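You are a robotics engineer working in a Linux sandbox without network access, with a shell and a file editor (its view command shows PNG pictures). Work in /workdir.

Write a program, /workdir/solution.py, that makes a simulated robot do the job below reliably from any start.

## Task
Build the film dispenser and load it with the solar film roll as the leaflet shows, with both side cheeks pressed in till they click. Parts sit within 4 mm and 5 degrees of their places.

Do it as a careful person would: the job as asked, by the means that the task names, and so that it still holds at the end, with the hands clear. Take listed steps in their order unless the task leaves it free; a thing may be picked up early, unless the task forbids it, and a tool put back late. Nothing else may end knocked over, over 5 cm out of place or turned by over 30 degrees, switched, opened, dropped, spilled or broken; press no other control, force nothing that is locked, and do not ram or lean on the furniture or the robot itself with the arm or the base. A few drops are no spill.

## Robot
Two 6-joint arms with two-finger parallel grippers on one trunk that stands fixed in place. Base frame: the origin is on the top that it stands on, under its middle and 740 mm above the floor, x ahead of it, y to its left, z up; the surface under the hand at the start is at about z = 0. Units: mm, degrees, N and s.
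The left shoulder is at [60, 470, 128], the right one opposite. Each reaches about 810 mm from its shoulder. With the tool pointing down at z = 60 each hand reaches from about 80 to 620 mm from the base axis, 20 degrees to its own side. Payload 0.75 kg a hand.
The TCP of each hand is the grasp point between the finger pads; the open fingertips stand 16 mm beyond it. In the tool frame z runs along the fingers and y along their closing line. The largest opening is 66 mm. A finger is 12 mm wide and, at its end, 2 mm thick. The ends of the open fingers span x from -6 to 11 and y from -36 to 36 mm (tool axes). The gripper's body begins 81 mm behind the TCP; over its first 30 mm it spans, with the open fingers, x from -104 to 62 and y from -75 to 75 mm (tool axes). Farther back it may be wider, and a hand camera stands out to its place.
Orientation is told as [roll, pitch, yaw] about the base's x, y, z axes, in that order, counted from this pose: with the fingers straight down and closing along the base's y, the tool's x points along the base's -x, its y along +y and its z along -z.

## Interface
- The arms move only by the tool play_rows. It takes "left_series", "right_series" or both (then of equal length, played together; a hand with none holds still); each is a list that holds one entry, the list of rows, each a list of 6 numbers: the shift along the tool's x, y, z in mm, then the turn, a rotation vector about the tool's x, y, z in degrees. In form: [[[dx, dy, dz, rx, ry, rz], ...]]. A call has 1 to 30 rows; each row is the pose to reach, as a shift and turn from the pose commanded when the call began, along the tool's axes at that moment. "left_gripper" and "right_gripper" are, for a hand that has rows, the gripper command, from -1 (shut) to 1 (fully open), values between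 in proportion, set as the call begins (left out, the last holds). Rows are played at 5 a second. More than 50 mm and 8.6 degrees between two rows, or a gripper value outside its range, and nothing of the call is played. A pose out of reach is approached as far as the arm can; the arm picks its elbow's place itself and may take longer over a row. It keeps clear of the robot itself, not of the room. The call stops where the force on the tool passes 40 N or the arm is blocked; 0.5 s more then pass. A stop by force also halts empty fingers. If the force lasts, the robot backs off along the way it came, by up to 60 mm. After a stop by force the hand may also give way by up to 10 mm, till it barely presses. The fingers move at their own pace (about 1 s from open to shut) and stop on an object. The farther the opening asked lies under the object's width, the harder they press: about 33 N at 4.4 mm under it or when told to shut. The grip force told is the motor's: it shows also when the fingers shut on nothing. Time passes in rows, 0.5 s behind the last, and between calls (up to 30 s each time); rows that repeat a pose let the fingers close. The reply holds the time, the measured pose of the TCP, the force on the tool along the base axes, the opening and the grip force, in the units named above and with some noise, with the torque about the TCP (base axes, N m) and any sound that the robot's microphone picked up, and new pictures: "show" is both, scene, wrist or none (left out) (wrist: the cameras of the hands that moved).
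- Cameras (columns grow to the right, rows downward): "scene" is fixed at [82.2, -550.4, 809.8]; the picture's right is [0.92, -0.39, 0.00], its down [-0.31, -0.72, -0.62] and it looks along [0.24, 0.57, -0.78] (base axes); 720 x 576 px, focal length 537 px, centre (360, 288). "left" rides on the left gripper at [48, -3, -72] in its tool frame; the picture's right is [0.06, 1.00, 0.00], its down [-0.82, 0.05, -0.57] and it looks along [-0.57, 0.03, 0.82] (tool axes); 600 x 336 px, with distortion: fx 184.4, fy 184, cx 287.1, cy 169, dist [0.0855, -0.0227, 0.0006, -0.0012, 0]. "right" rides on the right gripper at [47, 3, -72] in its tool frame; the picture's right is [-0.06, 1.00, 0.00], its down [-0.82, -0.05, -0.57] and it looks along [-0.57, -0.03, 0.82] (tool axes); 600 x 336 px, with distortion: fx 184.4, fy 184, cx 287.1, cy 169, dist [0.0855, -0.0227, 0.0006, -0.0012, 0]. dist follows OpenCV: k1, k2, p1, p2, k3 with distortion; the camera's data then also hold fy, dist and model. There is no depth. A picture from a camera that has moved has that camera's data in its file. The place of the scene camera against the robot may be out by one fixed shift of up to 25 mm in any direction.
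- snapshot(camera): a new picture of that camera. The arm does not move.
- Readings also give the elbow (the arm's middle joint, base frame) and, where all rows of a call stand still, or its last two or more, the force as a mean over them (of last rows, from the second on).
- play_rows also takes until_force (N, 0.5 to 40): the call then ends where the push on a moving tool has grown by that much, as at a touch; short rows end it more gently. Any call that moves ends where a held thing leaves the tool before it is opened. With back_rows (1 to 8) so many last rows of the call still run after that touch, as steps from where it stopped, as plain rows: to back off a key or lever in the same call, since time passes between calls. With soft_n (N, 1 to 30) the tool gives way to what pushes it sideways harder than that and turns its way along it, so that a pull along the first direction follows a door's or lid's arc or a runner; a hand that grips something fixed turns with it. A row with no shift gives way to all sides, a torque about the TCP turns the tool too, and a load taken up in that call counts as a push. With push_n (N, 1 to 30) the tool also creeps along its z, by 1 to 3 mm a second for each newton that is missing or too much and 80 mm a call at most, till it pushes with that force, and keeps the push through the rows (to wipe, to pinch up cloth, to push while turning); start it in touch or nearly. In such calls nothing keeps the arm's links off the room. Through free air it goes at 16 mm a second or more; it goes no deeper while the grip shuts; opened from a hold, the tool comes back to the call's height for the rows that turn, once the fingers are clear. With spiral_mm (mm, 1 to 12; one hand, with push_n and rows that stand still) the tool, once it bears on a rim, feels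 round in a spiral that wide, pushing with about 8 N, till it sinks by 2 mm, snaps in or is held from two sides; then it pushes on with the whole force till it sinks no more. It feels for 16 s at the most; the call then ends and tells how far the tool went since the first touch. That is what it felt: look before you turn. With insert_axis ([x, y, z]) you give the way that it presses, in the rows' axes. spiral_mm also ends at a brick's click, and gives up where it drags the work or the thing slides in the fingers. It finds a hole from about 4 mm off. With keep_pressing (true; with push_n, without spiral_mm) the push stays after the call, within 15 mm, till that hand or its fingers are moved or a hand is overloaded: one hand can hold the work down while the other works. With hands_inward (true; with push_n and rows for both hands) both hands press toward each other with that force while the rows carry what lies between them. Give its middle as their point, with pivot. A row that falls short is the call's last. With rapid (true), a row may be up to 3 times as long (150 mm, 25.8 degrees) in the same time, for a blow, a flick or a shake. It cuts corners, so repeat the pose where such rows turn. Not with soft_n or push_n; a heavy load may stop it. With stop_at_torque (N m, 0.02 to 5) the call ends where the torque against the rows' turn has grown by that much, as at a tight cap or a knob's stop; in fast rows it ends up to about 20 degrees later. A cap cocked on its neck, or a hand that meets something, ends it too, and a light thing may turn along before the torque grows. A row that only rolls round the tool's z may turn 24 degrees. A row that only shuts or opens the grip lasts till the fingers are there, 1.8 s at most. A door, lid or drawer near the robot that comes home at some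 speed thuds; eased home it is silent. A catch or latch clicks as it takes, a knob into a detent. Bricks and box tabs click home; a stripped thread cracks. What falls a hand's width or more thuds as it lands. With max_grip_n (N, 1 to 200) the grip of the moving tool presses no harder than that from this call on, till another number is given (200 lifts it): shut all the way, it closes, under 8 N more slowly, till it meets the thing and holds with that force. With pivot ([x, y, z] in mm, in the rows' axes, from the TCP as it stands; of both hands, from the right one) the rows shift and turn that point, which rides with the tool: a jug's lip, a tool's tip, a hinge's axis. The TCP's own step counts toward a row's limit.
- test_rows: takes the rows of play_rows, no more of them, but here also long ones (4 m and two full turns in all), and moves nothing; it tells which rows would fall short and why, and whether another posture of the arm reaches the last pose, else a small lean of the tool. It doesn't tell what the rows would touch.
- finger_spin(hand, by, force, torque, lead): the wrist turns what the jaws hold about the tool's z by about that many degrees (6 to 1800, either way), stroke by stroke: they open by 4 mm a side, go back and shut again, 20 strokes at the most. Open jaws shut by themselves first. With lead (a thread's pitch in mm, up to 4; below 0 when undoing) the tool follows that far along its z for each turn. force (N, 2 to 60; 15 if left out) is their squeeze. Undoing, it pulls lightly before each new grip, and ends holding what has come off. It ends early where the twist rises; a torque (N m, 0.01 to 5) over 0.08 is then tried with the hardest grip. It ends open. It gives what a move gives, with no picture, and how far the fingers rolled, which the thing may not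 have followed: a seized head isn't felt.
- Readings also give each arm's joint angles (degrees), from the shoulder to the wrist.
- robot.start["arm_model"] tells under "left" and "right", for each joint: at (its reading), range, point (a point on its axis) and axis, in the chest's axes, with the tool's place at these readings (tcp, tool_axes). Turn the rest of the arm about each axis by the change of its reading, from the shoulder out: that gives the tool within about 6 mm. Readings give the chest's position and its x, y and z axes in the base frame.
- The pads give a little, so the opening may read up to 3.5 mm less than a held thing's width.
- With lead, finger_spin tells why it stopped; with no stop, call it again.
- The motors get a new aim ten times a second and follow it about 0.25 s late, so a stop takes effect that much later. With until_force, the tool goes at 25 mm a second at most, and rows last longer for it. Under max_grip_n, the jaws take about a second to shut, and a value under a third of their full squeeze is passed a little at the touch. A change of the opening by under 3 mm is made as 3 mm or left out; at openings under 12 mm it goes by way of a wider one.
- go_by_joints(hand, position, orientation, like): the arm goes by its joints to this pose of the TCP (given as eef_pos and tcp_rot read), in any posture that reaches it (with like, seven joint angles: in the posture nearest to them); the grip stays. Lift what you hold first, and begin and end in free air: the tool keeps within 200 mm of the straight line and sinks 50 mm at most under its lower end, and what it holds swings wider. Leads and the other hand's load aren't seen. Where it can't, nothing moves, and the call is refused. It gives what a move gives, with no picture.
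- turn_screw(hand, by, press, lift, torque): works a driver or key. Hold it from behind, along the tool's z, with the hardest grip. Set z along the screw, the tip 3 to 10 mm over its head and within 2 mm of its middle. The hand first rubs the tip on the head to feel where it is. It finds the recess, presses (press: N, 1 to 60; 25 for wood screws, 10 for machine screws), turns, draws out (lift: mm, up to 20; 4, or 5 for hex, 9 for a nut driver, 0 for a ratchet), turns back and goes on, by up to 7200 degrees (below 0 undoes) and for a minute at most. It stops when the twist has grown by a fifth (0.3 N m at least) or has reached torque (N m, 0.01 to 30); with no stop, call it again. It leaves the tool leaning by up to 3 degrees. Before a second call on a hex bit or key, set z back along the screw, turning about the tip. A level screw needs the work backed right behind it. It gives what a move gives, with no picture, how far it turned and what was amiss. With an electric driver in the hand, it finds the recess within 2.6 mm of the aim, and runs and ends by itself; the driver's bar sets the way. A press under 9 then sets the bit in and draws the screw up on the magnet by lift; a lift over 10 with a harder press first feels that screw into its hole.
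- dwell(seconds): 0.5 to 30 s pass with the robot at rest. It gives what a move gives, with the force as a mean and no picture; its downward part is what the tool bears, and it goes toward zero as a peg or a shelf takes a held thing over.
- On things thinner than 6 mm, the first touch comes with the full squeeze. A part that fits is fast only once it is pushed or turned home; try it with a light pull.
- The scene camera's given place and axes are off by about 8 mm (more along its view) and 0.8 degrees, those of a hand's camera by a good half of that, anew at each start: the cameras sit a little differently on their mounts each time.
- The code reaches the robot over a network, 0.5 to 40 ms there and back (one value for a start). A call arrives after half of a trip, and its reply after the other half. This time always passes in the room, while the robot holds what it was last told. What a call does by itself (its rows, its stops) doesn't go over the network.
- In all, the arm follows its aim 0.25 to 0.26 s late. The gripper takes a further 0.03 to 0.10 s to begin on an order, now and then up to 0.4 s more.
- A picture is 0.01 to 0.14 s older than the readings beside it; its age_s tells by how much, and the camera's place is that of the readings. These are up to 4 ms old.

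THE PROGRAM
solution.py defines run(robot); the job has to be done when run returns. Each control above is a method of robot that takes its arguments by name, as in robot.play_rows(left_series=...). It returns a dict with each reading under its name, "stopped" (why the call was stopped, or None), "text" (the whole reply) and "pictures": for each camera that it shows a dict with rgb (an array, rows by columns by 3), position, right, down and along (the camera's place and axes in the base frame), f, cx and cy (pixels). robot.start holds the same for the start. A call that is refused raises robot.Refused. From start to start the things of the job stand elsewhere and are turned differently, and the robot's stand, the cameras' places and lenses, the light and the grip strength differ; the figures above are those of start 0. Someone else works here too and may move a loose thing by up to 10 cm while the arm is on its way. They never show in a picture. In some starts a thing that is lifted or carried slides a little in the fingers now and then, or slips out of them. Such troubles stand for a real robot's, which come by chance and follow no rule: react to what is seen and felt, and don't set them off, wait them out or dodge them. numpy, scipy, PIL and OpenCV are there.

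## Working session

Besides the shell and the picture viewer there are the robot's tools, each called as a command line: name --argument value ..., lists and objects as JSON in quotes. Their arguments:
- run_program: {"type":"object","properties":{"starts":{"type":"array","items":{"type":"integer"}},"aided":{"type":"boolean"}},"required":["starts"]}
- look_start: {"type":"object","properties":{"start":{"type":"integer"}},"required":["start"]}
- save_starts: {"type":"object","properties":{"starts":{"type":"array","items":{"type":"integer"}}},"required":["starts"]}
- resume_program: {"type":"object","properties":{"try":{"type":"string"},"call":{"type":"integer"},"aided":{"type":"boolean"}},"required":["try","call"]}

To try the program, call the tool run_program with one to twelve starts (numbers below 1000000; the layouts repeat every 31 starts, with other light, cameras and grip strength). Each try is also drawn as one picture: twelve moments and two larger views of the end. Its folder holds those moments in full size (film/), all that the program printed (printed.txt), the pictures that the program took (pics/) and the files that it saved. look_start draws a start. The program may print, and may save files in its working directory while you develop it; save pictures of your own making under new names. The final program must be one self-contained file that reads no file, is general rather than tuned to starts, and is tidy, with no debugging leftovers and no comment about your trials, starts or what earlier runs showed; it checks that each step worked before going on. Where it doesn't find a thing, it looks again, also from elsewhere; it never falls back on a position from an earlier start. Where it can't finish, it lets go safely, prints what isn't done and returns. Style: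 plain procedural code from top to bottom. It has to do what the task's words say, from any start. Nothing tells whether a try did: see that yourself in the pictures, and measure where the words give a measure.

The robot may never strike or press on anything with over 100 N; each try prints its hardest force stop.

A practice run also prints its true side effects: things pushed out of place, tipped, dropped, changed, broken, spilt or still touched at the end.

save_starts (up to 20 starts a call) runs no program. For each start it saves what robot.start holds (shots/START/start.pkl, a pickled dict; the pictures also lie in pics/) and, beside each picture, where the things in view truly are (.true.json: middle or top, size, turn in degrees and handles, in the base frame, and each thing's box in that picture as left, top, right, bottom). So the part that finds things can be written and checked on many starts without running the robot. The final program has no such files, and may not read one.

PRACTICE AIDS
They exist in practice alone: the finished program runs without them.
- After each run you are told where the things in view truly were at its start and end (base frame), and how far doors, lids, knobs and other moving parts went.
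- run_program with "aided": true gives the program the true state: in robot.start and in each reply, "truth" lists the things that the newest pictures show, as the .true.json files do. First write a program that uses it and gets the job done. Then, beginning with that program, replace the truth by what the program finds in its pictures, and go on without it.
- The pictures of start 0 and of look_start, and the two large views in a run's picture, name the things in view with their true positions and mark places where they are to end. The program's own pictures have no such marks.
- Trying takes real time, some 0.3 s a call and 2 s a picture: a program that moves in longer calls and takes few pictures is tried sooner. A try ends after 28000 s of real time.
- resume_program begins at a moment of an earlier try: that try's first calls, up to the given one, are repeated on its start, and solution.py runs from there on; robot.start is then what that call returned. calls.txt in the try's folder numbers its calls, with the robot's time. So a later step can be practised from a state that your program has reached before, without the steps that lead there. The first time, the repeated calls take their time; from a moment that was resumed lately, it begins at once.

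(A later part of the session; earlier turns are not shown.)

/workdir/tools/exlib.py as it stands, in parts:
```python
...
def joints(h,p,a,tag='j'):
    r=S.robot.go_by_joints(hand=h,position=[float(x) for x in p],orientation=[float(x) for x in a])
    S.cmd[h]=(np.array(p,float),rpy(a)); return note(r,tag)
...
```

View /workdir/view/c.png

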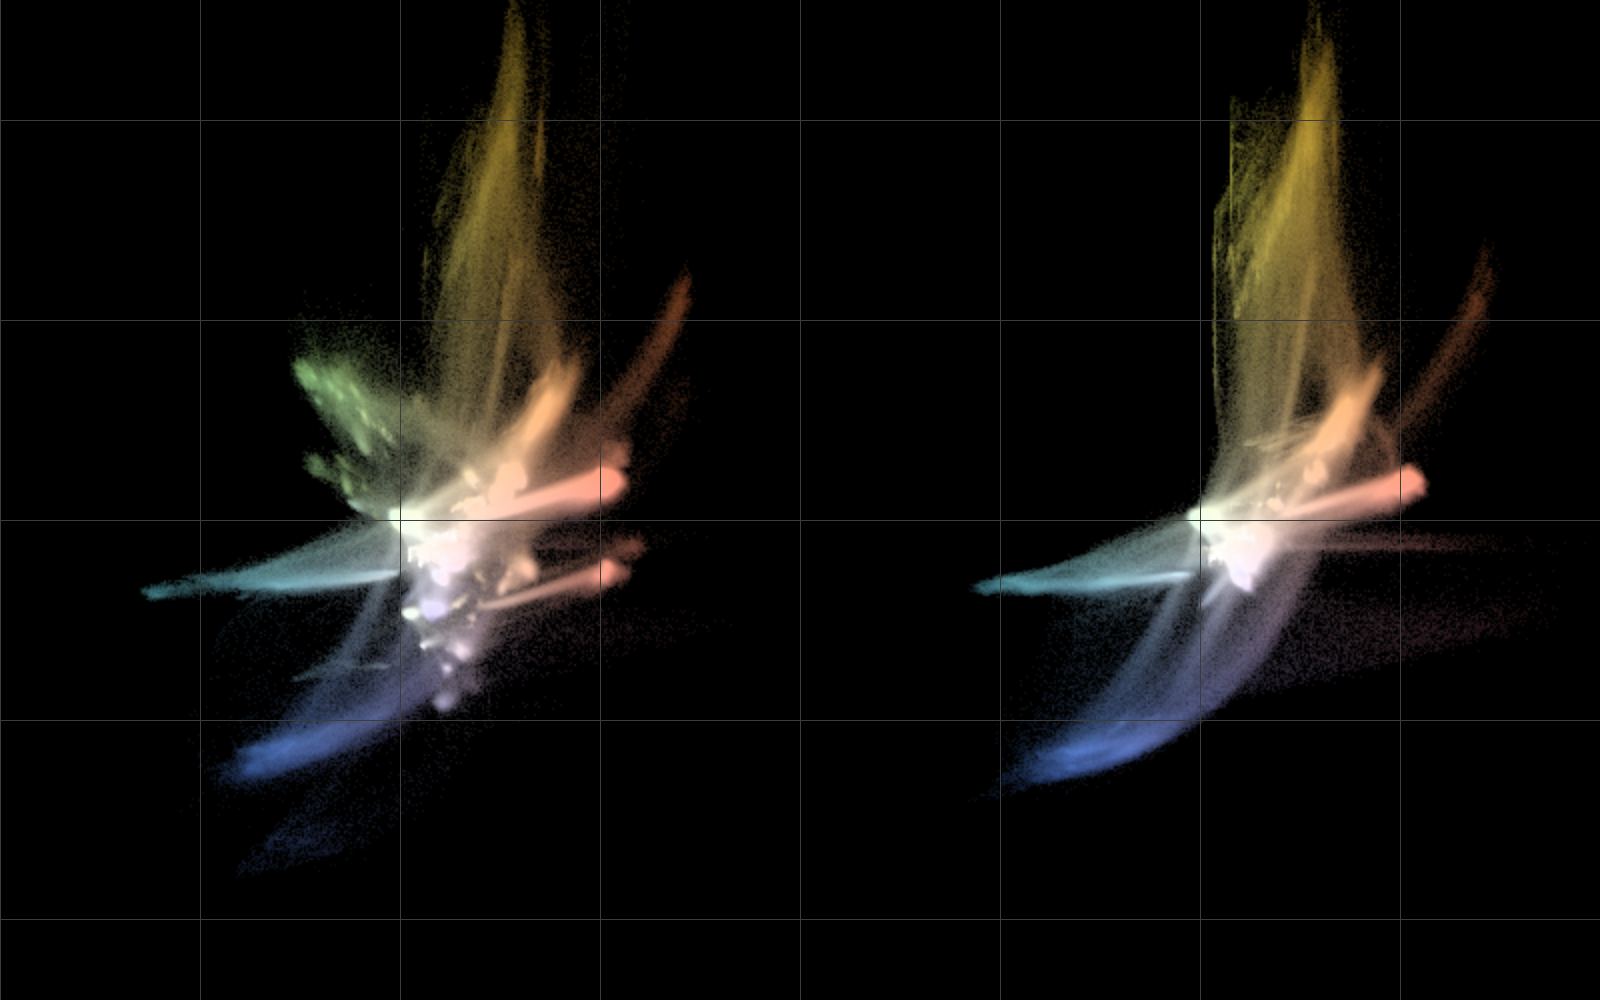

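```bash
cd /workdir; cat > tools/vis.py <<'E'
import numpy as np, cv2
from scipy.spatial import ConvexHull
from scipy.spatial.transform import Rotation as Rot

def frame(p=(0,0,0),R=np.eye(3)):
    T=np.eye(4); T[:3,:3]=R; T[:3,3]=p; return T
def turn(v): return Rot.from_rotvec(v,degrees=True).as_matrix()
def step(x): return frame(x[:3],turn(x[3:]))
def unstep(T): return np.r_[T[:3,3],Rot.from_matrix(T[:3,:3]).as_rotvec(degrees=True)]
inv=np.linalg.inv
def apply(T,P): return np.asarray(P)@T[:3,:3].T+T[:3,3]

def solid(points,material,smooth=False):
    P=np.array(points,float); hull=ConvexHull(P); eq=np.round(hull.equations,5)+0.0
    planes=np.unique(eq,axis=0); edges=[]
    for i,tri in enumerate(hull.simplices):
        for k,j in enumerate(hull.neighbors[i]):
            if j>i and eq[i,:3]@eq[j,:3]<0.9999:
                a,b=np.delete(tri,k); edges.append([P[a],P[b],eq[i,:3],eq[j,:3]])
    return dict(planes=planes,edges=np.array(edges),material=material,points=P)
def box(x,y,z,m): return solid([(a,b,c) for a in x for b in y for c in z],m)
def rod(x,r,m,n=24):
    t=np.arange(n)*2*np.pi/n
    return solid([(a,r*np.cos(k),r*np.sin(k)) for a in x for k in t],m)
def model(solids):
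    return dict(planes=np.vstack([s['planes'] for s in solids]),first=np.cumsum([0]+[len(s['planes']) for s in solids])[:-1],
                material=np.array([s['material'] for s in solids]),edges=np.vstack([s['edges'] for s in solids]),
                owner=np.concatenate([[i]*len(s['edges']) for i,s in enumerate(solids)]),points=np.vstack([s['points'] for s in solids]))
def cast(m,T,rays):
    """T: model in camera frame; rays z=1. depth, solid index"""
    Ti=inv(T); d=(rays@Ti[:3,:3].T).astype('f4')@m['planes'][:,:3].T.astype('f4'); h=(m['planes'][:,:3]@Ti[:3,3]+m['planes'][:,3]).astype('f4')
    t=-h/np.where(np.abs(d)<1e-9,1e-9,d)
    near=np.maximum.reduceat(np.where(d<0,t,-1e9),m['first'],axis=1); far=np.minimum.reduceat(np.where(d>=0,t,1e9),m['first'],axis=1)
    near=np.where((near<far)&(far>0),near,np.inf); k=near.argmin(1)
    return near[np.arange(len(k)),k],k

TABLE,GREY,RIM,YELLOW,BLUE,TEAL,WHITE,BLACK,STEEL,FINGER,WELL,WOOD=range(12)
def sig(x): return 0.5+0.5*np.tanh(x)
def table_colour(a,b,l):
    k=(l>60)&(l<240)
    h=cv2.GaussianBlur(np.histogram2d(a[k],b[k],bins=80,range=[[-.5,.3],[-.45,.35]])[0],(0,0),1.5)
    i,j=np.nonzero((h==cv2.dilate(h,np.ones((5,5))))&(h>0.04*h.max()))
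    A,B=i*.01-.495,j*.01-.445
    n=np.argmax(np.log(h[i,j])-((A+B+.16)/.05)**2/2-((A-B)/.25)**2/2)
    k&=np.hypot(a-A[n],b-B[n])<.035
    return np.median(a[k]),np.median(b[k]),np.median(l[k])
def view(pic):
    v={k:pic[k] for k in ('f','cx','cy')}; v['fy']=pic.get('fy',pic['f']); v['dist']=np.array(pic.get('dist',np.zeros(5)),float)
    R=np.array([pic['right'],pic['down'],pic['along']],float).T; u,_,w=np.linalg.svd(R)
    v['told']=frame(pic['position'],u@w); v['rgb']=pic['rgb']
    im=cv2.GaussianBlur(pic['rgb'].astype('f4'),(0,0),0.7); v['im']=im
    a=np.log((im[...,0]+8)/(im[...,1]+8)); b=np.log((im[...,2]+8)/(im[...,1]+8)); l=im[...,1]+8
    a0,b0,l0=v['table']=table_colour(a,b,l)
    v['abl']=np.dstack([a-a0,b-b0,np.log(l/l0)]).astype('f4')
    return v
def likeness(abl,m):
    a,b,l=abl[...,0],abl[...,1],abl[...,2]
    neutral=sig((a+b-.11)/.05)*sig((.33-b)/.06)*sig((.17-a+b)/.06)*sig((a+.06)/.05)
    if m==TABLE: return sig((.11-a-b)/.05)*sig((.17-abs(a-b))/.05)
    if m in (GREY,RIM,WELL): return neutral*sig((.5-l)/.1)
    if m==YELLOW: return sig((-b-.1-.8*np.maximum(a,.15))/.1)
    if m==BLUE: return sig((b-.32)/.07)
    if m==TEAL: return sig((-a+.03)/.05)*sig((b-.07)/.03)*sig((.36-b)/.05)
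    if m in (WHITE,STEEL): return neutral*sig((l+.3)/.25)
    if m in (BLACK,FINGER): return sig((-l-.55)/.15)*sig((.33-b)/.06)*sig((a+.15)/.06)
def project(v,P):
    z=np.maximum(P[...,2],1e-3); x,y=P[...,0]/z,P[...,1]/z; r=x*x+y*y; k1,k2,p1,p2,k3=v['dist']; rr=np.minimum(r,3.8)
    g=1+rr*(k1+rr*(k2+rr*k3))
    return np.stack([v['f']*(x*g+2*p1*x*y+p2*(r+2*x*x))+v['cx'],v['fy']*(y*g+p1*(r+2*y*y)+2*p2*x*y)+v['cy']],-1)
def rays(v,uv):
    uv=np.asarray(uv,float); goal=(uv-[v['cx'],v['cy']])/[v['f'],v['fy']]; r=np.concatenate([goal,np.ones_like(goal[...,:1])],-1)
    for _ in range(6): r[...,:2]+=(uv-project(v,r))/[v['f'],v['fy']]*.9
    return r
def inside(v,uv,m=2):
    h,w=v['rgb'].shape[:2]; return (uv[...,0]>m)&(uv[...,0]<w-1-m)&(uv[...,1]>m)&(uv[...,1]<h-1-m)
def sample(im,uv):
    return cv2.remap(im,uv[...,0].astype('f4'),uv[...,1].astype('f4'),cv2.INTER_LINEAR,borderMode=cv2.BORDER_REPLICATE)

def outline(v,m,T,others=(),gap=4.0):
    """visible edge points of model m at pose T (camera frame)"""
    E=m['edges']; eye=inv(T)[:3,3]; f1=((eye-E[:,0])*E[:,2]).sum(1)>0; f2=((eye-E[:,0])*E[:,3]).sum(1)>0
    own=m['material'][m['owner']]
    keep=np.nonzero((f1!=f2)|(f1&f2&((own==RIM)|(own==YELLOW))&((E[:,2]*E[:,3]).sum(1)<.9)))[0]
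    A,B=apply(T,E[keep,0]),apply(T,E[keep,1])
    n=np.clip(np.linalg.norm(A-B,axis=1)*v['f']/np.maximum((A[:,2]+B[:,2])/2,60)/gap,1,80).astype(int)
    e=np.repeat(keep,n); s=np.concatenate([(np.arange(k)+.5)/k for k in n]) if len(n) else np.zeros(0)
    D=E[e,1]-E[e,0]; P=E[e,0]+D*s[:,None]; Pc=apply(T,P); uv=project(v,Pc)
    ok=(Pc[:,2]>15)&inside(v,uv,4)&(np.hypot(Pc[:,0],Pc[:,1])<1.9*Pc[:,2]); e,D,P,Pc,uv,s=e[ok],D[ok],P[ok],Pc[ok],uv[ok],s[ok]
    if not len(e): return None
    t=project(v,apply(T,P+D/np.linalg.norm(D,axis=1)[:,None]*.2))-uv; t/=np.linalg.norm(t,axis=1)[:,None]+1e-12; nrm=np.c_[-t[:,1],t[:,0]]
    side=[]
    for sg in (-1,1):
        r=rays(v,uv+nrm*sg*.25); z,k=cast(m,T,r); mat=np.where(np.isfinite(z),m['material'][k],-1); k=np.where(np.isfinite(z),k,-1)
        side.append((z,mat,k))
    (z0,m0,k0),(z1,m1,k1)=side; mine=m['owner'][e]; mat=m['material'][mine]
    flip=k1==mine; nrm[flip]*=-1; out=np.where(flip,m0,m1)
    ok=((k0==mine)|(k1==mine))&(out!=mat)&(np.minimum(z0,z1)>Pc[:,2]-4)
    r=rays(v,uv+nrm*2.5); z,k=cast(m,T,r); ok&=~(np.isfinite(z)&(m['material'][k]==mat))
    for mo,To in others:
        for sg in (-3,3): ok&=cast(mo,To,rays(v,uv+nrm*sg))[0]>Pc[:,2]
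    ok&=~((mat==GREY)&(out>=0))&(mat!=WELL)&~((mat==RIM)&(out==YELLOW))
    return dict(P=P[ok],uv=uv[ok],n=nrm[ok],mat=mat[ok],out=out[ok],edge=e[ok],s=s[ok])
def match(v,o,reach):
    """offset along the normal of the best edge for each outline point, and its quality"""
    s=np.arange(-reach-3,reach+3.01,.5); n=o['n']; t=np.c_[-n[:,1],n[:,0]]
    pts=o['uv'][:,None]+n[:,None]*s[:,None]
    rgb=sum(sample(v['im'],pts+k*t[:,None]) for k in (-1,0,1))/3; abl=sum(sample(v['abl'],pts+k*t[:,None]) for k in (-1,0,1))/3
    d=rgb[:,2:]-rgb[:,:-2]; w=4; q=np.zeros((len(n),len(s)-2*w-2)); 
    for m in np.unique(o['mat']):
        k=o['mat']==m; L=likeness(abl[k],m); rim=(m==RIM)&(o['out'][k]>=0)
        q[k]=L[:,1:-2*w-1]*(1-L[:,2*w+1:-1])
        if m==RIM: q[k]=np.where(rim[:,None],L[:,1:-2*w-1]*np.clip((abl[k,2:-2*w,2]-abl[k,2*w:-2,2])/.2,0,1),q[k])
    d=d[:,w-1:d.shape[1]-w+1]; ss=s[w+1:-w-1]
    c=rgb[:,2*w+1:-1]-rgb[:,1:-2*w-1]
    grey=(o['mat']==GREY)|((o['mat']==RIM)&(o['out']<0))
    axis=np.where(grey[:,None,None],np.array([-.5,1,-.5]),c/(np.linalg.norm(c,axis=2,keepdims=True)+1e-6))
    g0,g1,g2=[(d[:,i:d.shape[1]-2+i]*axis).sum(2) for i in range(3)]
    peak=(g1>=g0)&(g1>g2)&(g1>np.where(grey,1,2.5)[:,None])&inside(v,pts[:,w+1:-w-1])
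    score=q*peak*np.exp(-.5*(ss/reach)**2)*np.sqrt(np.maximum(g1,0)/(np.maximum(g1,0)+20)); j=score.argmax(1); i=np.arange(len(j))
    a,b,c=g0[i,j],g1[i,j],g2[i,j]
    return ss[j]+.25*np.clip((a-c)/np.minimum(a-2*b+c,-1e-6),-1,1),(q*peak)[i,j]
def jacobian(v,T,o):
    uv=project(v,apply(T,o['P']))
    return np.stack([((project(v,apply(T@step(np.eye(6)[k]*.01),o['P']))-uv)*o['n']).sum(1)/.01 for k in range(6)],1)
def fit(v,m,T,others=(),reaches=(16,10,6,4,3,3),sigma=(30,30,30,8,8,8)):
    T0=T; W=np.diag(1/np.array(sigma,float)**2)
    for reach in reaches:
        o=outline(v,m,T,others)
        if o is None or len(o['P'])<8: return T,None
        r,q=match(v,o,reach); J=jacobian(v,T,o); x=np.zeros(6); x0=unstep(inv(T0)@T)
        for c in (reach,reach/2,reach/4,reach/4):
            w=(q>.25)*q/(1+((r-J@x)/max(c,.7))**2)**2*.25
            H=J.T@(J*w[:,None]); x=np.linalg.solve(H+W,J.T@(w*r)-W@x0)
        T=T@step(x)
    o.update(r=r-J@x,q=q,good=(q>.25)&(abs(r-J@x)<1),H=H,hit=o['uv']+o['n']*r[:,None],J=J)
    return T,o
def draw(v,os,sc=2):
    im=cv2.resize(v['rgb'][...,::-1],None,fx=sc,fy=sc,interpolation=cv2.INTER_CUBIC)
    for o in os:
        if o is None: continue
        for i,u in enumerate(o['uv']):
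            cv2.circle(im,tuple(np.round(((u+.5)*sc-.5)*16).astype(int)),12,(0,255,0) if 'good' in o and o['good'][i] else (0,0,255),-1,cv2.LINE_AA,4)
    return im
def mosaic(ims,cols,f):
    ims=list(ims)
    while len(ims)%cols: ims.append(np.zeros_like(ims[0]))
    cv2.imwrite(f,np.vstack([np.hstack(ims[i:i+cols]) for i in range(0,len(ims),cols)]))
E
cat > tools/rect.py <<'E'
import sys,pickle; sys.path.insert(0,'tools')
from vis import *
L=pickle.load(open('runs/006_start1/log.pkl','rb'))
V=[view(p) for t,r,c in L if t=='view' for p in r['pictures'].values()]
B=frame([369,-68,0],turn([0,0,-86]))
X,Y=np.meshgrid(np.arange(-190,190,.8),np.arange(130,-130,-.8)); ims=[]
for v in V[:6]+V[22:28]:
    P=apply(inv(v['told'])@B,np.dstack([X,Y,X*0+6])); im=sample(v['rgb'][...,::-1].copy(),project(v,P)); uv=project(v,P); im[~inside(v,uv)]=0
    cv2.rectangle(im,(50,47),(425,278),(0,0,255)); ims.append(im); print(np.round(v['table'],2))
mosaic(ims,4,'view/c.png')
E
python3 tools/rect.py
```

```text
[-1.0000e-01 -2.0000e-02  1.8112e+02]
[-1.0000e-01 -2.0000e-02  1.6674e+02]
[-1.0000e-01 -2.0000e-02  2.0156e+02]
[-1.000e-01 -2.000e-02  1.543e+02]
[-9.0000e-02 -2.0000e-02  1.7624e+02]
[-1.0000e-01 -2.0000e-02  1.7338e+02]
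[-1.0000e-01 -2.0000e-02  1.5324e+02]
[-1.0000e-01 -2.0000e-02  1.6268e+02]
[-1.0000e-01 -2.0000e-02  1.5366e+02]
[-9.0000e-02 -2.0000e-02  1.5708e+02]
[-1.0000e-01 -3.0000e-02  1.4784e+02]
[-1.0000e-01 -3.0000e-02  1.4561e+02]
```

View /workdir/view/c.png

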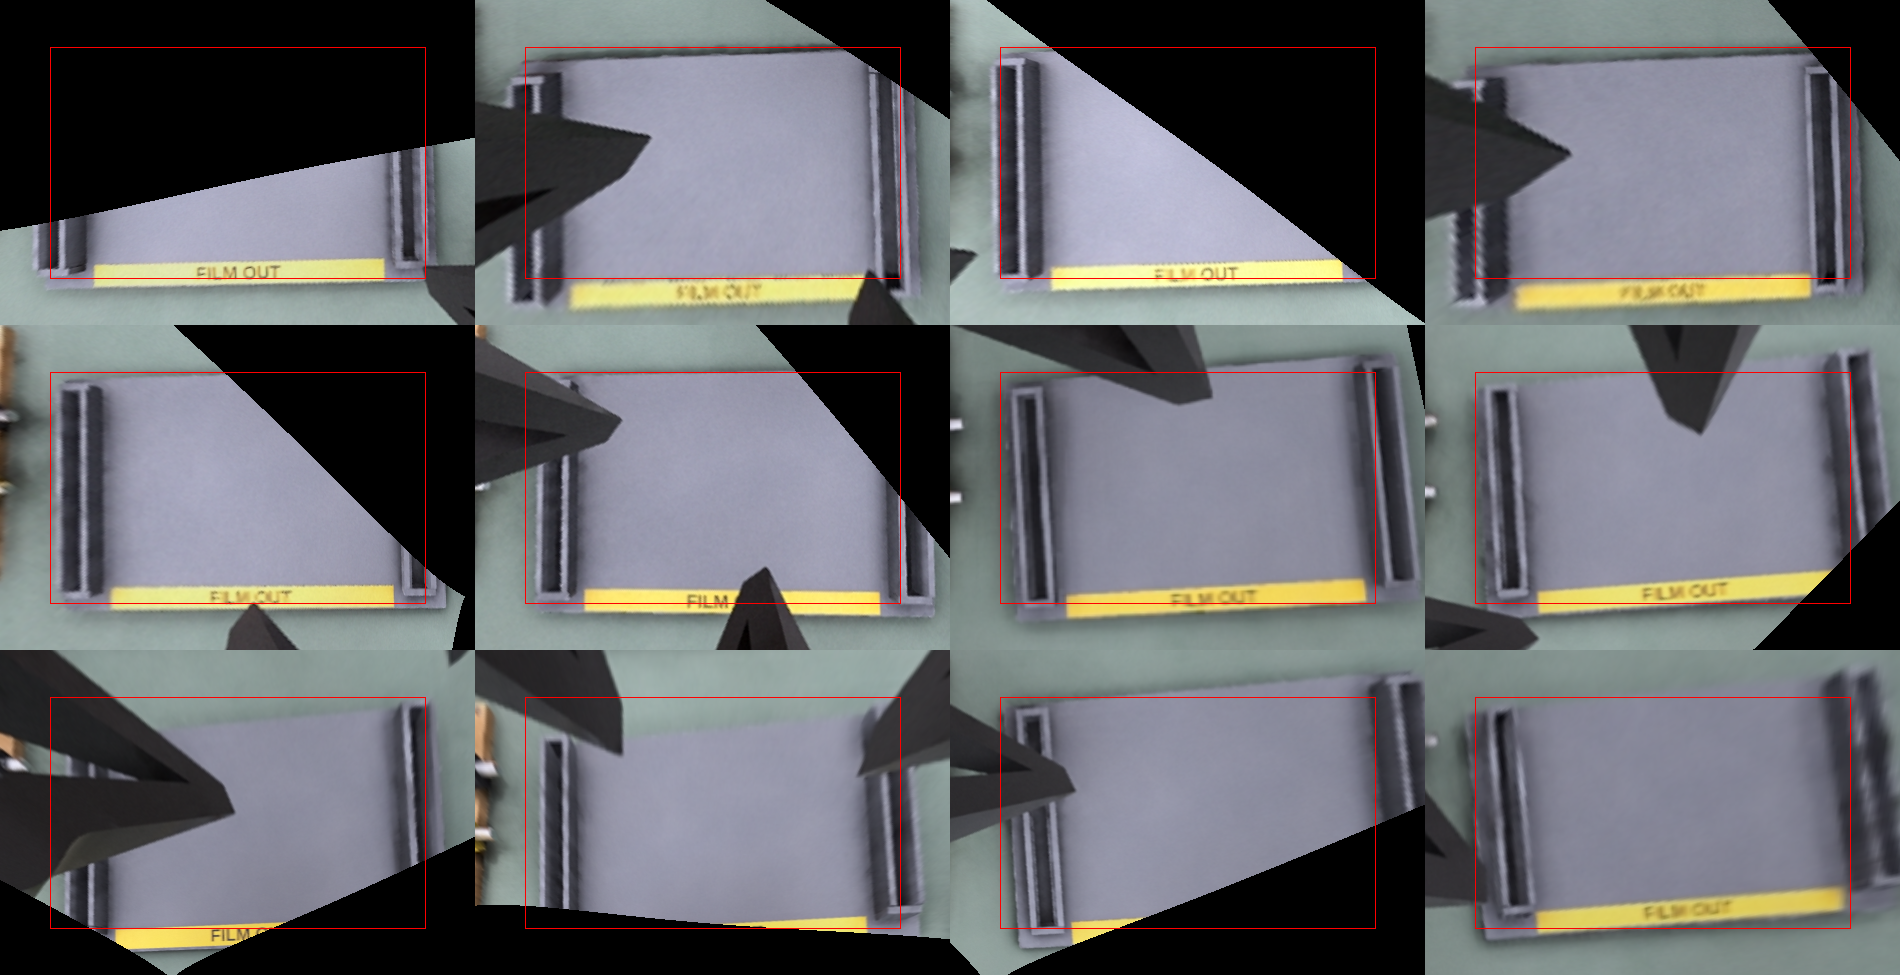

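```bash
cd /workdir; cat > tools/fing.py <<'E'
import sys,pickle; sys.path.insert(0,'tools')
from vis import *
L=pickle.load(open('runs/006_start1/log.pkl','rb'))
V=[p['rgb'] for t,r,c in L if t=='finger' for p in r['pictures'].values()]
g=lambda im:cv2.resize((255*(im[...,::-1]/255.)**.6).astype('uint8'),None,fx=1.6,fy=1.6,interpolation=cv2.INTER_CUBIC)
mosaic([g(V[i]) for i in (0,8,3,11,6,14)],2,'view/c.png')
E
python3 tools/fing.py
```

```text
(no output)
```

View /workdir/view/c.png

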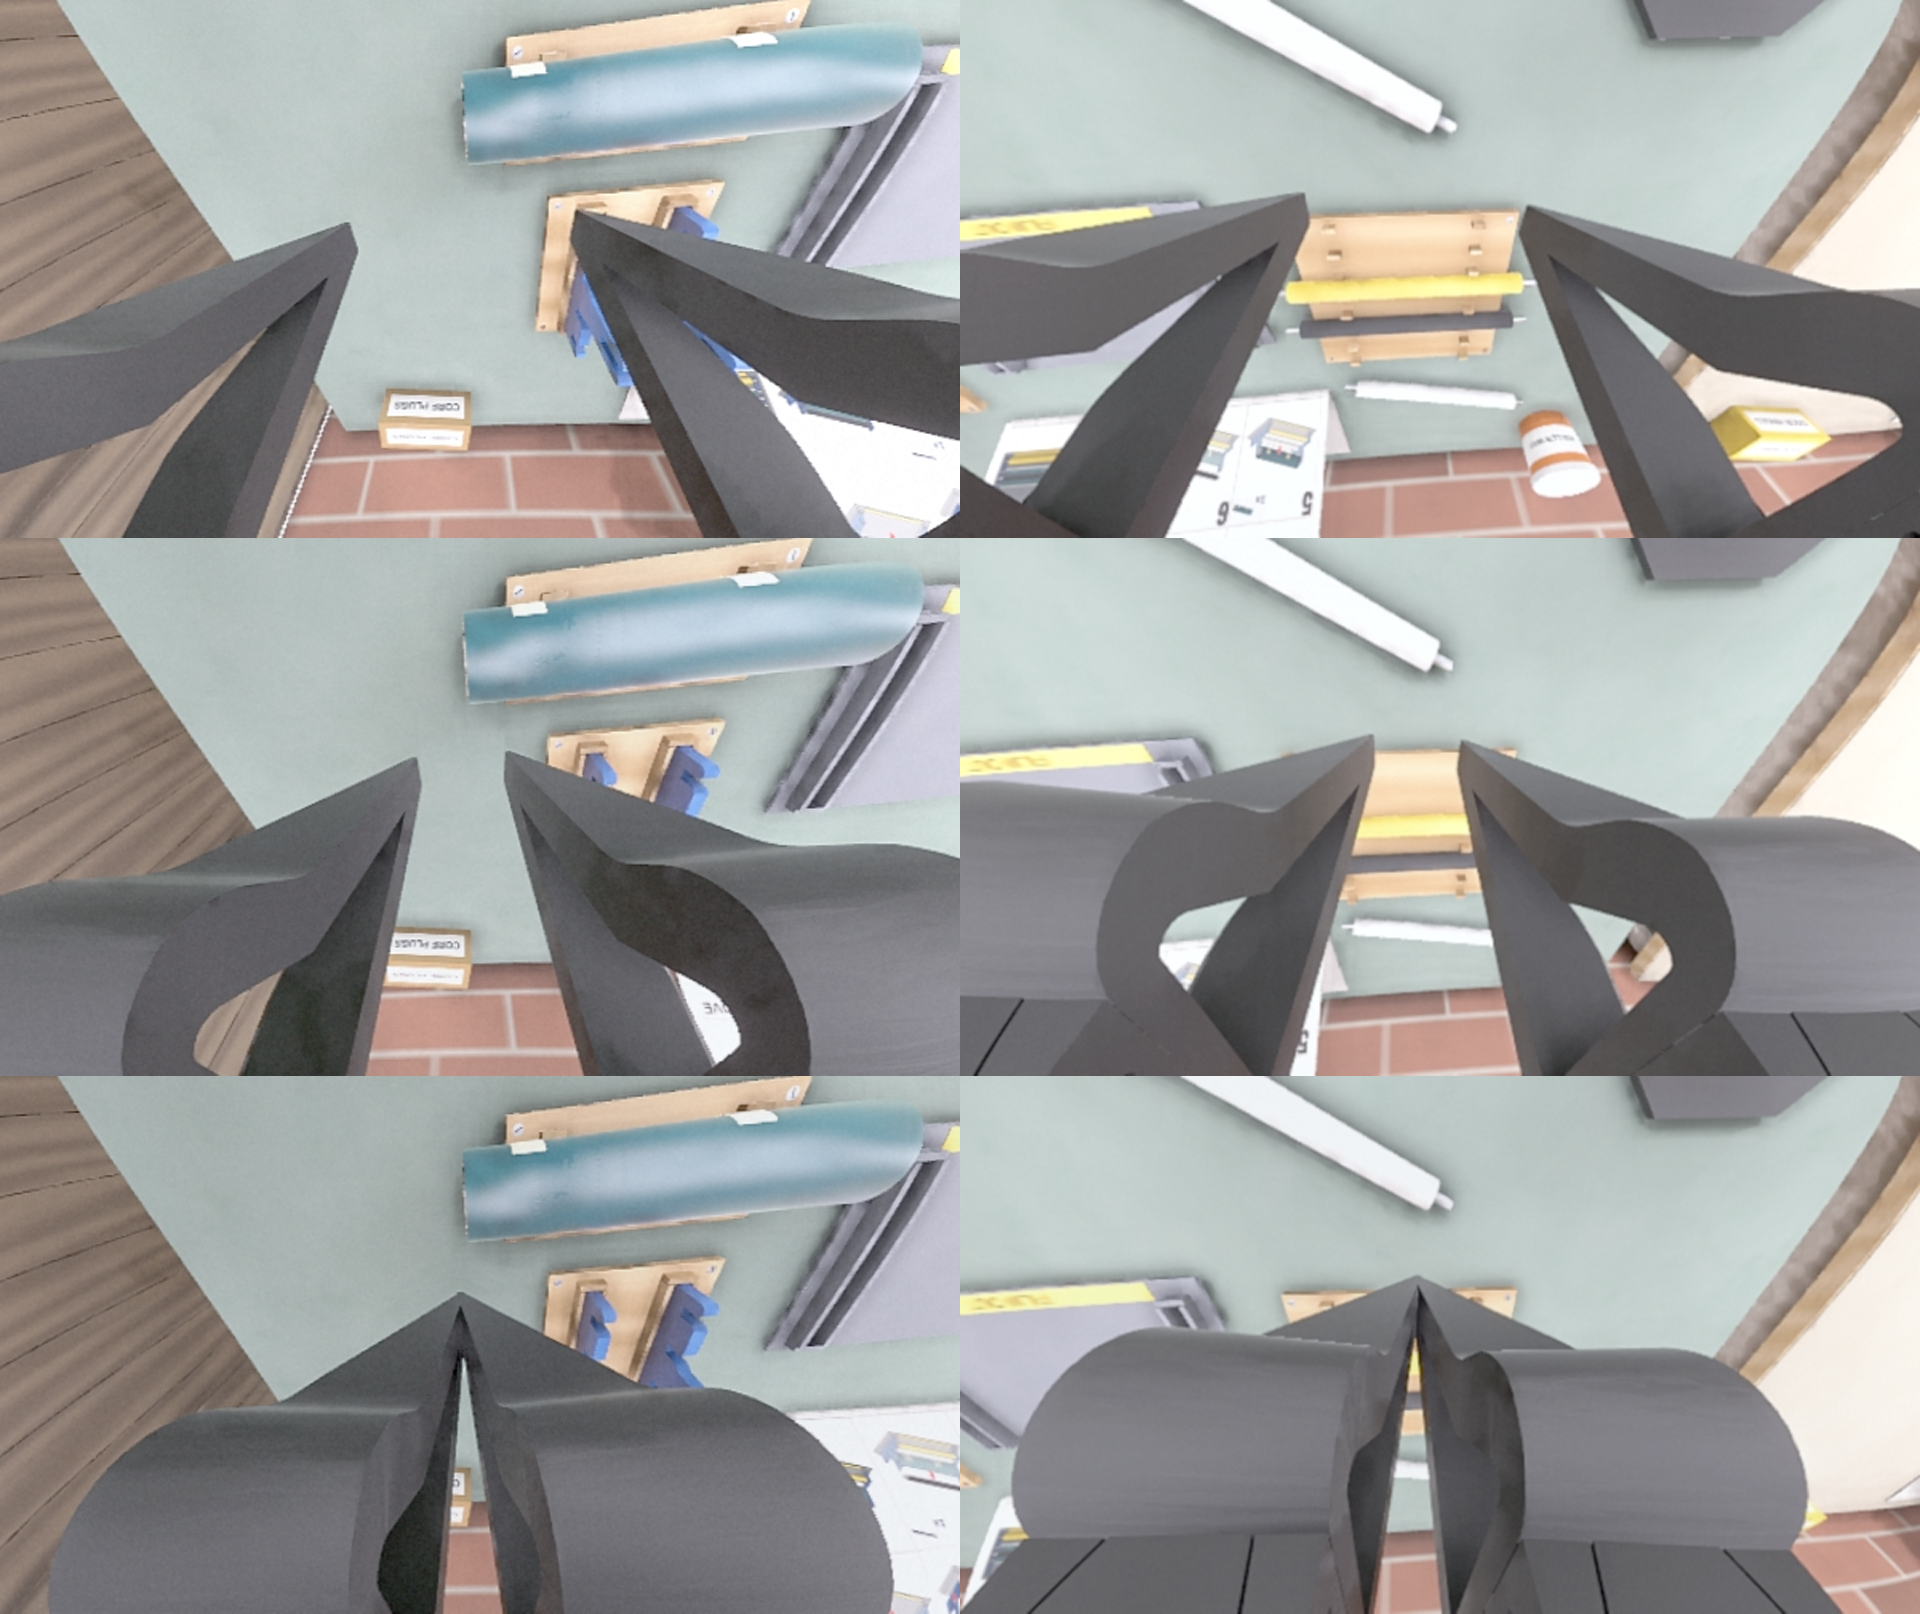

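```bash
cd /workdir; python3 - <<'E'
import re
s=open('tools/vis.py').read()
s=s.replace("a,b=np.delete(tri,k); edges.append([P[a],P[b],eq[i,:3],eq[j,:3]])","a,b=np.delete(tri,k)\n                if np.ptp(P[:,2])<.3 and max(eq[i,2],eq[j,2])<.9: continue\n                edges.append([P[a],P[b],eq[i,:3],eq[j,:3]]); ends.append((a,b))")
s=s.replace("axis=0); edges=[]","axis=0); edges=[]; ends=[]").replace("material=material,points=P)","material=material,points=P,ends=np.array(ends))")
s=s.replace("points=np.vstack([s['points'] for s in solids]))","points=np.vstack([s['points'] for s in solids]),\n                ends=np.vstack([s['ends']+k for s,k in zip(solids,np.cumsum([0]+[len(s['points']) for s in solids]))]))")
s=s.replace("    ok&=~((mat==GREY)","    if 'mask' in v: ok&=sample(v['mask'],uv[None])[0]<.5\n    ok&=~((mat==GREY)")
open('tools/vis.py','w').write(s)
E
cat > tools/calib.py <<'E'
import sys,pickle; sys.path.insert(0,'tools')
from vis import *
np.set_printoptions(precision=2,suppress=True,linewidth=180)
def load(run,tags=('view',)):
    L=pickle.load(open(f'runs/{run}/log.pkl','rb')); V=[]
    for t,r,c in L:
        if t in tags:
            for h,p in r['pictures'].items():
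                if h!='scene': v=view(p); v['hand']=h; v['r']=r; v['run']=run; V.append(v)
    for h in ('left','right'):
        s=[v['abl'][...,2] for v in V if v['hand']==h]
        if s:
            m=cv2.dilate((np.percentile(s,80,axis=0)<-.55).astype('f4'),np.ones((11,11)))
            for v in V:
                if v['hand']==h: v['mask']=m
    return V,L[0][1]['truth']
def bundle(V,build,par,key,sig,rounds=4,reaches=(4,3)):
    names=list(par)
    for it in range(rounds):
        m=build(par); dP=[(build({**par,n:par[n]+.01})['points']-m['points'])/.01 for n in names]
        H=np.diag([1/sig.get(n,5)**2 for n in names]); g=np.zeros(len(names)); tot=[]
        for v in V:
            v[key],o=fit(v,m,v[key],v.get('others',()),reaches=reaches); v['o']=o
            if o is None or o['good'].sum()<40: continue
            T=v[key]; e=m['ends'][o['edge']]; uv=project(v,apply(T,o['P']))
            K=np.stack([((project(v,apply(T,o['P']+.01*(d[e[:,0]]*(1-o['s'][:,None])+d[e[:,1]]*o['s'][:,None])))-uv)*o['n']).sum(1)/.01 for d in dP],1)
            w=(o['q']>.25)*o['q']/(1+(o['r']/1.2)**2)**2; J=o['J']
            A=J.T@(J*w[:,None])+np.eye(6)*1e-3; Bm=J.T@(K*w[:,None])
            H+=K.T@(K*w[:,None])-Bm.T@np.linalg.solve(A,Bm); g+=K.T@(w*o['r'])-Bm.T@np.linalg.solve(A,J.T@(w*o['r'])); tot.append((o['good'].mean(),o['r'][o['good']].std()))
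        x=np.linalg.solve(H,g)
        for n,d in zip(names,x): par[n]+=d*1.2
        print(len(tot),np.mean(tot,0),{n:round(float(p),2) for n,p in par.items()})
    print('sd',np.sqrt(np.diag(np.linalg.inv(H))))
    return par
def base_model(p):
    S=[box((-150,150),(-p['W'],p['W']),(0,p['t']),GREY),box((-p['sl'],p['sl']),(p['s0'],p['s1']),(p['t'],p['t']+.2),YELLOW)]
    for s in (-1,1):
        c=s*p['cx']; y=lambda a,b:(p['cy']+a,p['cy']+b)
        for k in (-1,1):
            x=(c+k*p['wi'],c+k*p['wo'])
            S+=[solid([(c+k*a,b,z) for a,z in ((5.5,p['t']),(5.5,p['ze']),(p['wi'],p['zt']-.1),(p['wo'],p['zt']-.1),(p['wo'],p['t'])) for b in y(-p['ll'],p['ll'])],GREY),box(x,y(-p['ll'],p['ll']),(p['zt']-.1,p['zt']),RIM)]
            x=(c-p['we'],c+p['we'])
            S+=[box(x,y(k*p['li'],k*p['lo']),(p['t'],p['ze']-.1),GREY),box(x,y(k*p['li'],k*p['lo']),(p['ze']-.1,p['ze']),RIM)]
    return model(S)
if __name__=='__main__':
    par=dict(W=92.5,t=6,sl=115,s0=-92,s1=-75,cx=130,cy=5,wi=8,wo=12,zt=23,ll=76,we=12,li=76,lo=82,ze=19); V=[]
    for run in ('006_start1','006_start12','006_start21'):
        W,tr=load(run); b=tr[0]; B=frame(b['centre'][:2]+[0],turn([0,0,b['yaw']])); m=base_model(par)
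        for v in W[:14]+W[22:]:
            v['B']=B; v['T'],o=fit(v,m,inv(v['told'])@B,reaches=(30,20,14,10,6,4)); V.append(v)
    bundle(V,base_model,par,'T',{},rounds=6)
    print([(int(v['o']['good'].sum()),round(v['o']['good'].mean(),1).item()) for v in V if v['o']])
    mosaic([draw(v,[v['o']],1.5) for v in V[:3]+V[14:17]],2,'view/c.png')
    pickle.dump([{k:v[k] for k in ('T','B','told','hand','run','o')}|{'r':{k:x for k,x in v['r'].items() if k!='pictures'}} for v in V],open('view/basefit.pkl','wb'))
E
time python3 tools/calib.py
```

```text
70 [0.72 0.37] {'W': 92.44, 't': 6.31, 'sl': 111.31, 's0': -91.54, 's1': -74.54, 'cx': 128.67, 'cy': 3.57, 'wi': 7.21, 'wo': 11.83, 'zt': 20.98, 'll': 76.3, 'we': 11.59, 'li': 75.69, 'lo': 82.04, 'ze': 18.37}
70 [0.86 0.3 ] {'W': 92.46, 't': 6.03, 'sl': 110.81, 's0': -91.45, 's1': -74.46, 'cx': 128.34, 'cy': 2.69, 'wi': 7.14, 'wo': 11.66, 'zt': 20.55, 'll': 76.45, 'we': 11.41, 'li': 75.88, 'lo': 81.3, 'ze': 18.0}
70 [0.87 0.27] {'W': 92.49, 't': 5.85, 'sl': 110.77, 's0': -91.43, 's1': -74.43, 'cx': 128.3, 'cy': 2.62, 'wi': 7.14, 'wo': 11.63, 'zt': 20.43, 'll': 76.5, 'we': 11.37, 'li': 75.87, 'lo': 81.19, 'ze': 17.88}
70 [0.87 0.27] {'W': 92.49, 't': 5.79, 'sl': 110.76, 's0': -91.42, 's1': -74.43, 'cx': 128.29, 'cy': 2.61, 'wi': 7.14, 'wo': 11.62, 'zt': 20.38, 'll': 76.56, 'we': 11.36, 'li': 75.86, 'lo': 81.19, 'ze': 17.85}
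70 [0.87 0.27] {'W': 92.49, 't': 5.77, 'sl': 110.75, 's0': -91.42, 's1': -74.43, 'cx': 128.29, 'cy': 2.61, 'wi': 7.14, 'wo': 11.62, 'zt': 20.37, 'll': 76.54, 'we': 11.37, 'li': 75.86, 'lo': 81.18, 'ze': 17.83}
70 [0.87 0.27] {'W': 92.49, 't': 5.76, 'sl': 110.76, 's0': -91.42, 's1': -74.43, 'cx': 128.29, 'cy': 2.61, 'wi': 7.14, 'wo': 11.62, 'zt': 20.34, 'll': 76.58, 'we': 11.36, 'li': 75.86, 'lo': 81.19, 'ze': 17.81}
sd [0.06 0.23 0.08 0.06 0.06 0.05 0.05 0.02 0.02 0.23 0.3  0.08 0.09 0.07 0.22]
[(333, 0.8), (330, 0.9), (254, 0.8), (260, 0.9), (278, 0.8), (302, 0.9), (286, 0.9), (324, 0.9), (345, 1.0), (329, 1.0), (297, 0.9), (307, 0.9), (265, 0.9), (225, 0.8), (410, 0.9), (349, 0.9), (182, 0.5), (298, 1.0), (301, 1.0), (284, 0.8), (293, 0.9), (190, 0.8), (217, 0.8), (285, 0.8), (270, 0.9), (289, 0.8), (330, 0.9), (340, 0.9), (247, 0.9), (250, 0.9), (291, 0.9), (366, 0.9), (354, 0.9), (321, 0.9), (307, 0.8), (240, 0.8), (184, 0.8), (296, 0.8), (292, 0.9), (268, 1.0), (323, 1.0), (325, 0.8), (324, 0.9), (308, 0.9), (287, 0.9), (287, 0.7), (381, 0.8), (334, 0.9), (338, 0.9), (243, 0.8), (337, 0.9), (323, 0.9), (192, 0.8), (227, 0.8), (212, 0.9), (307, 0.8), (290, 0.9), (393, 0.9), (204, 0.9), (234, 0.9), (364, 0.9), (277, 0.9), (425, 1.0), (323, 0.9), (242, 0.9), (242, 0.9), (215, 0.7), (219, 1.0), (318, 0.9), (319, 0.9)]
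real	0m24.109s
user	0m22.784s
sys	0m1.154s
```

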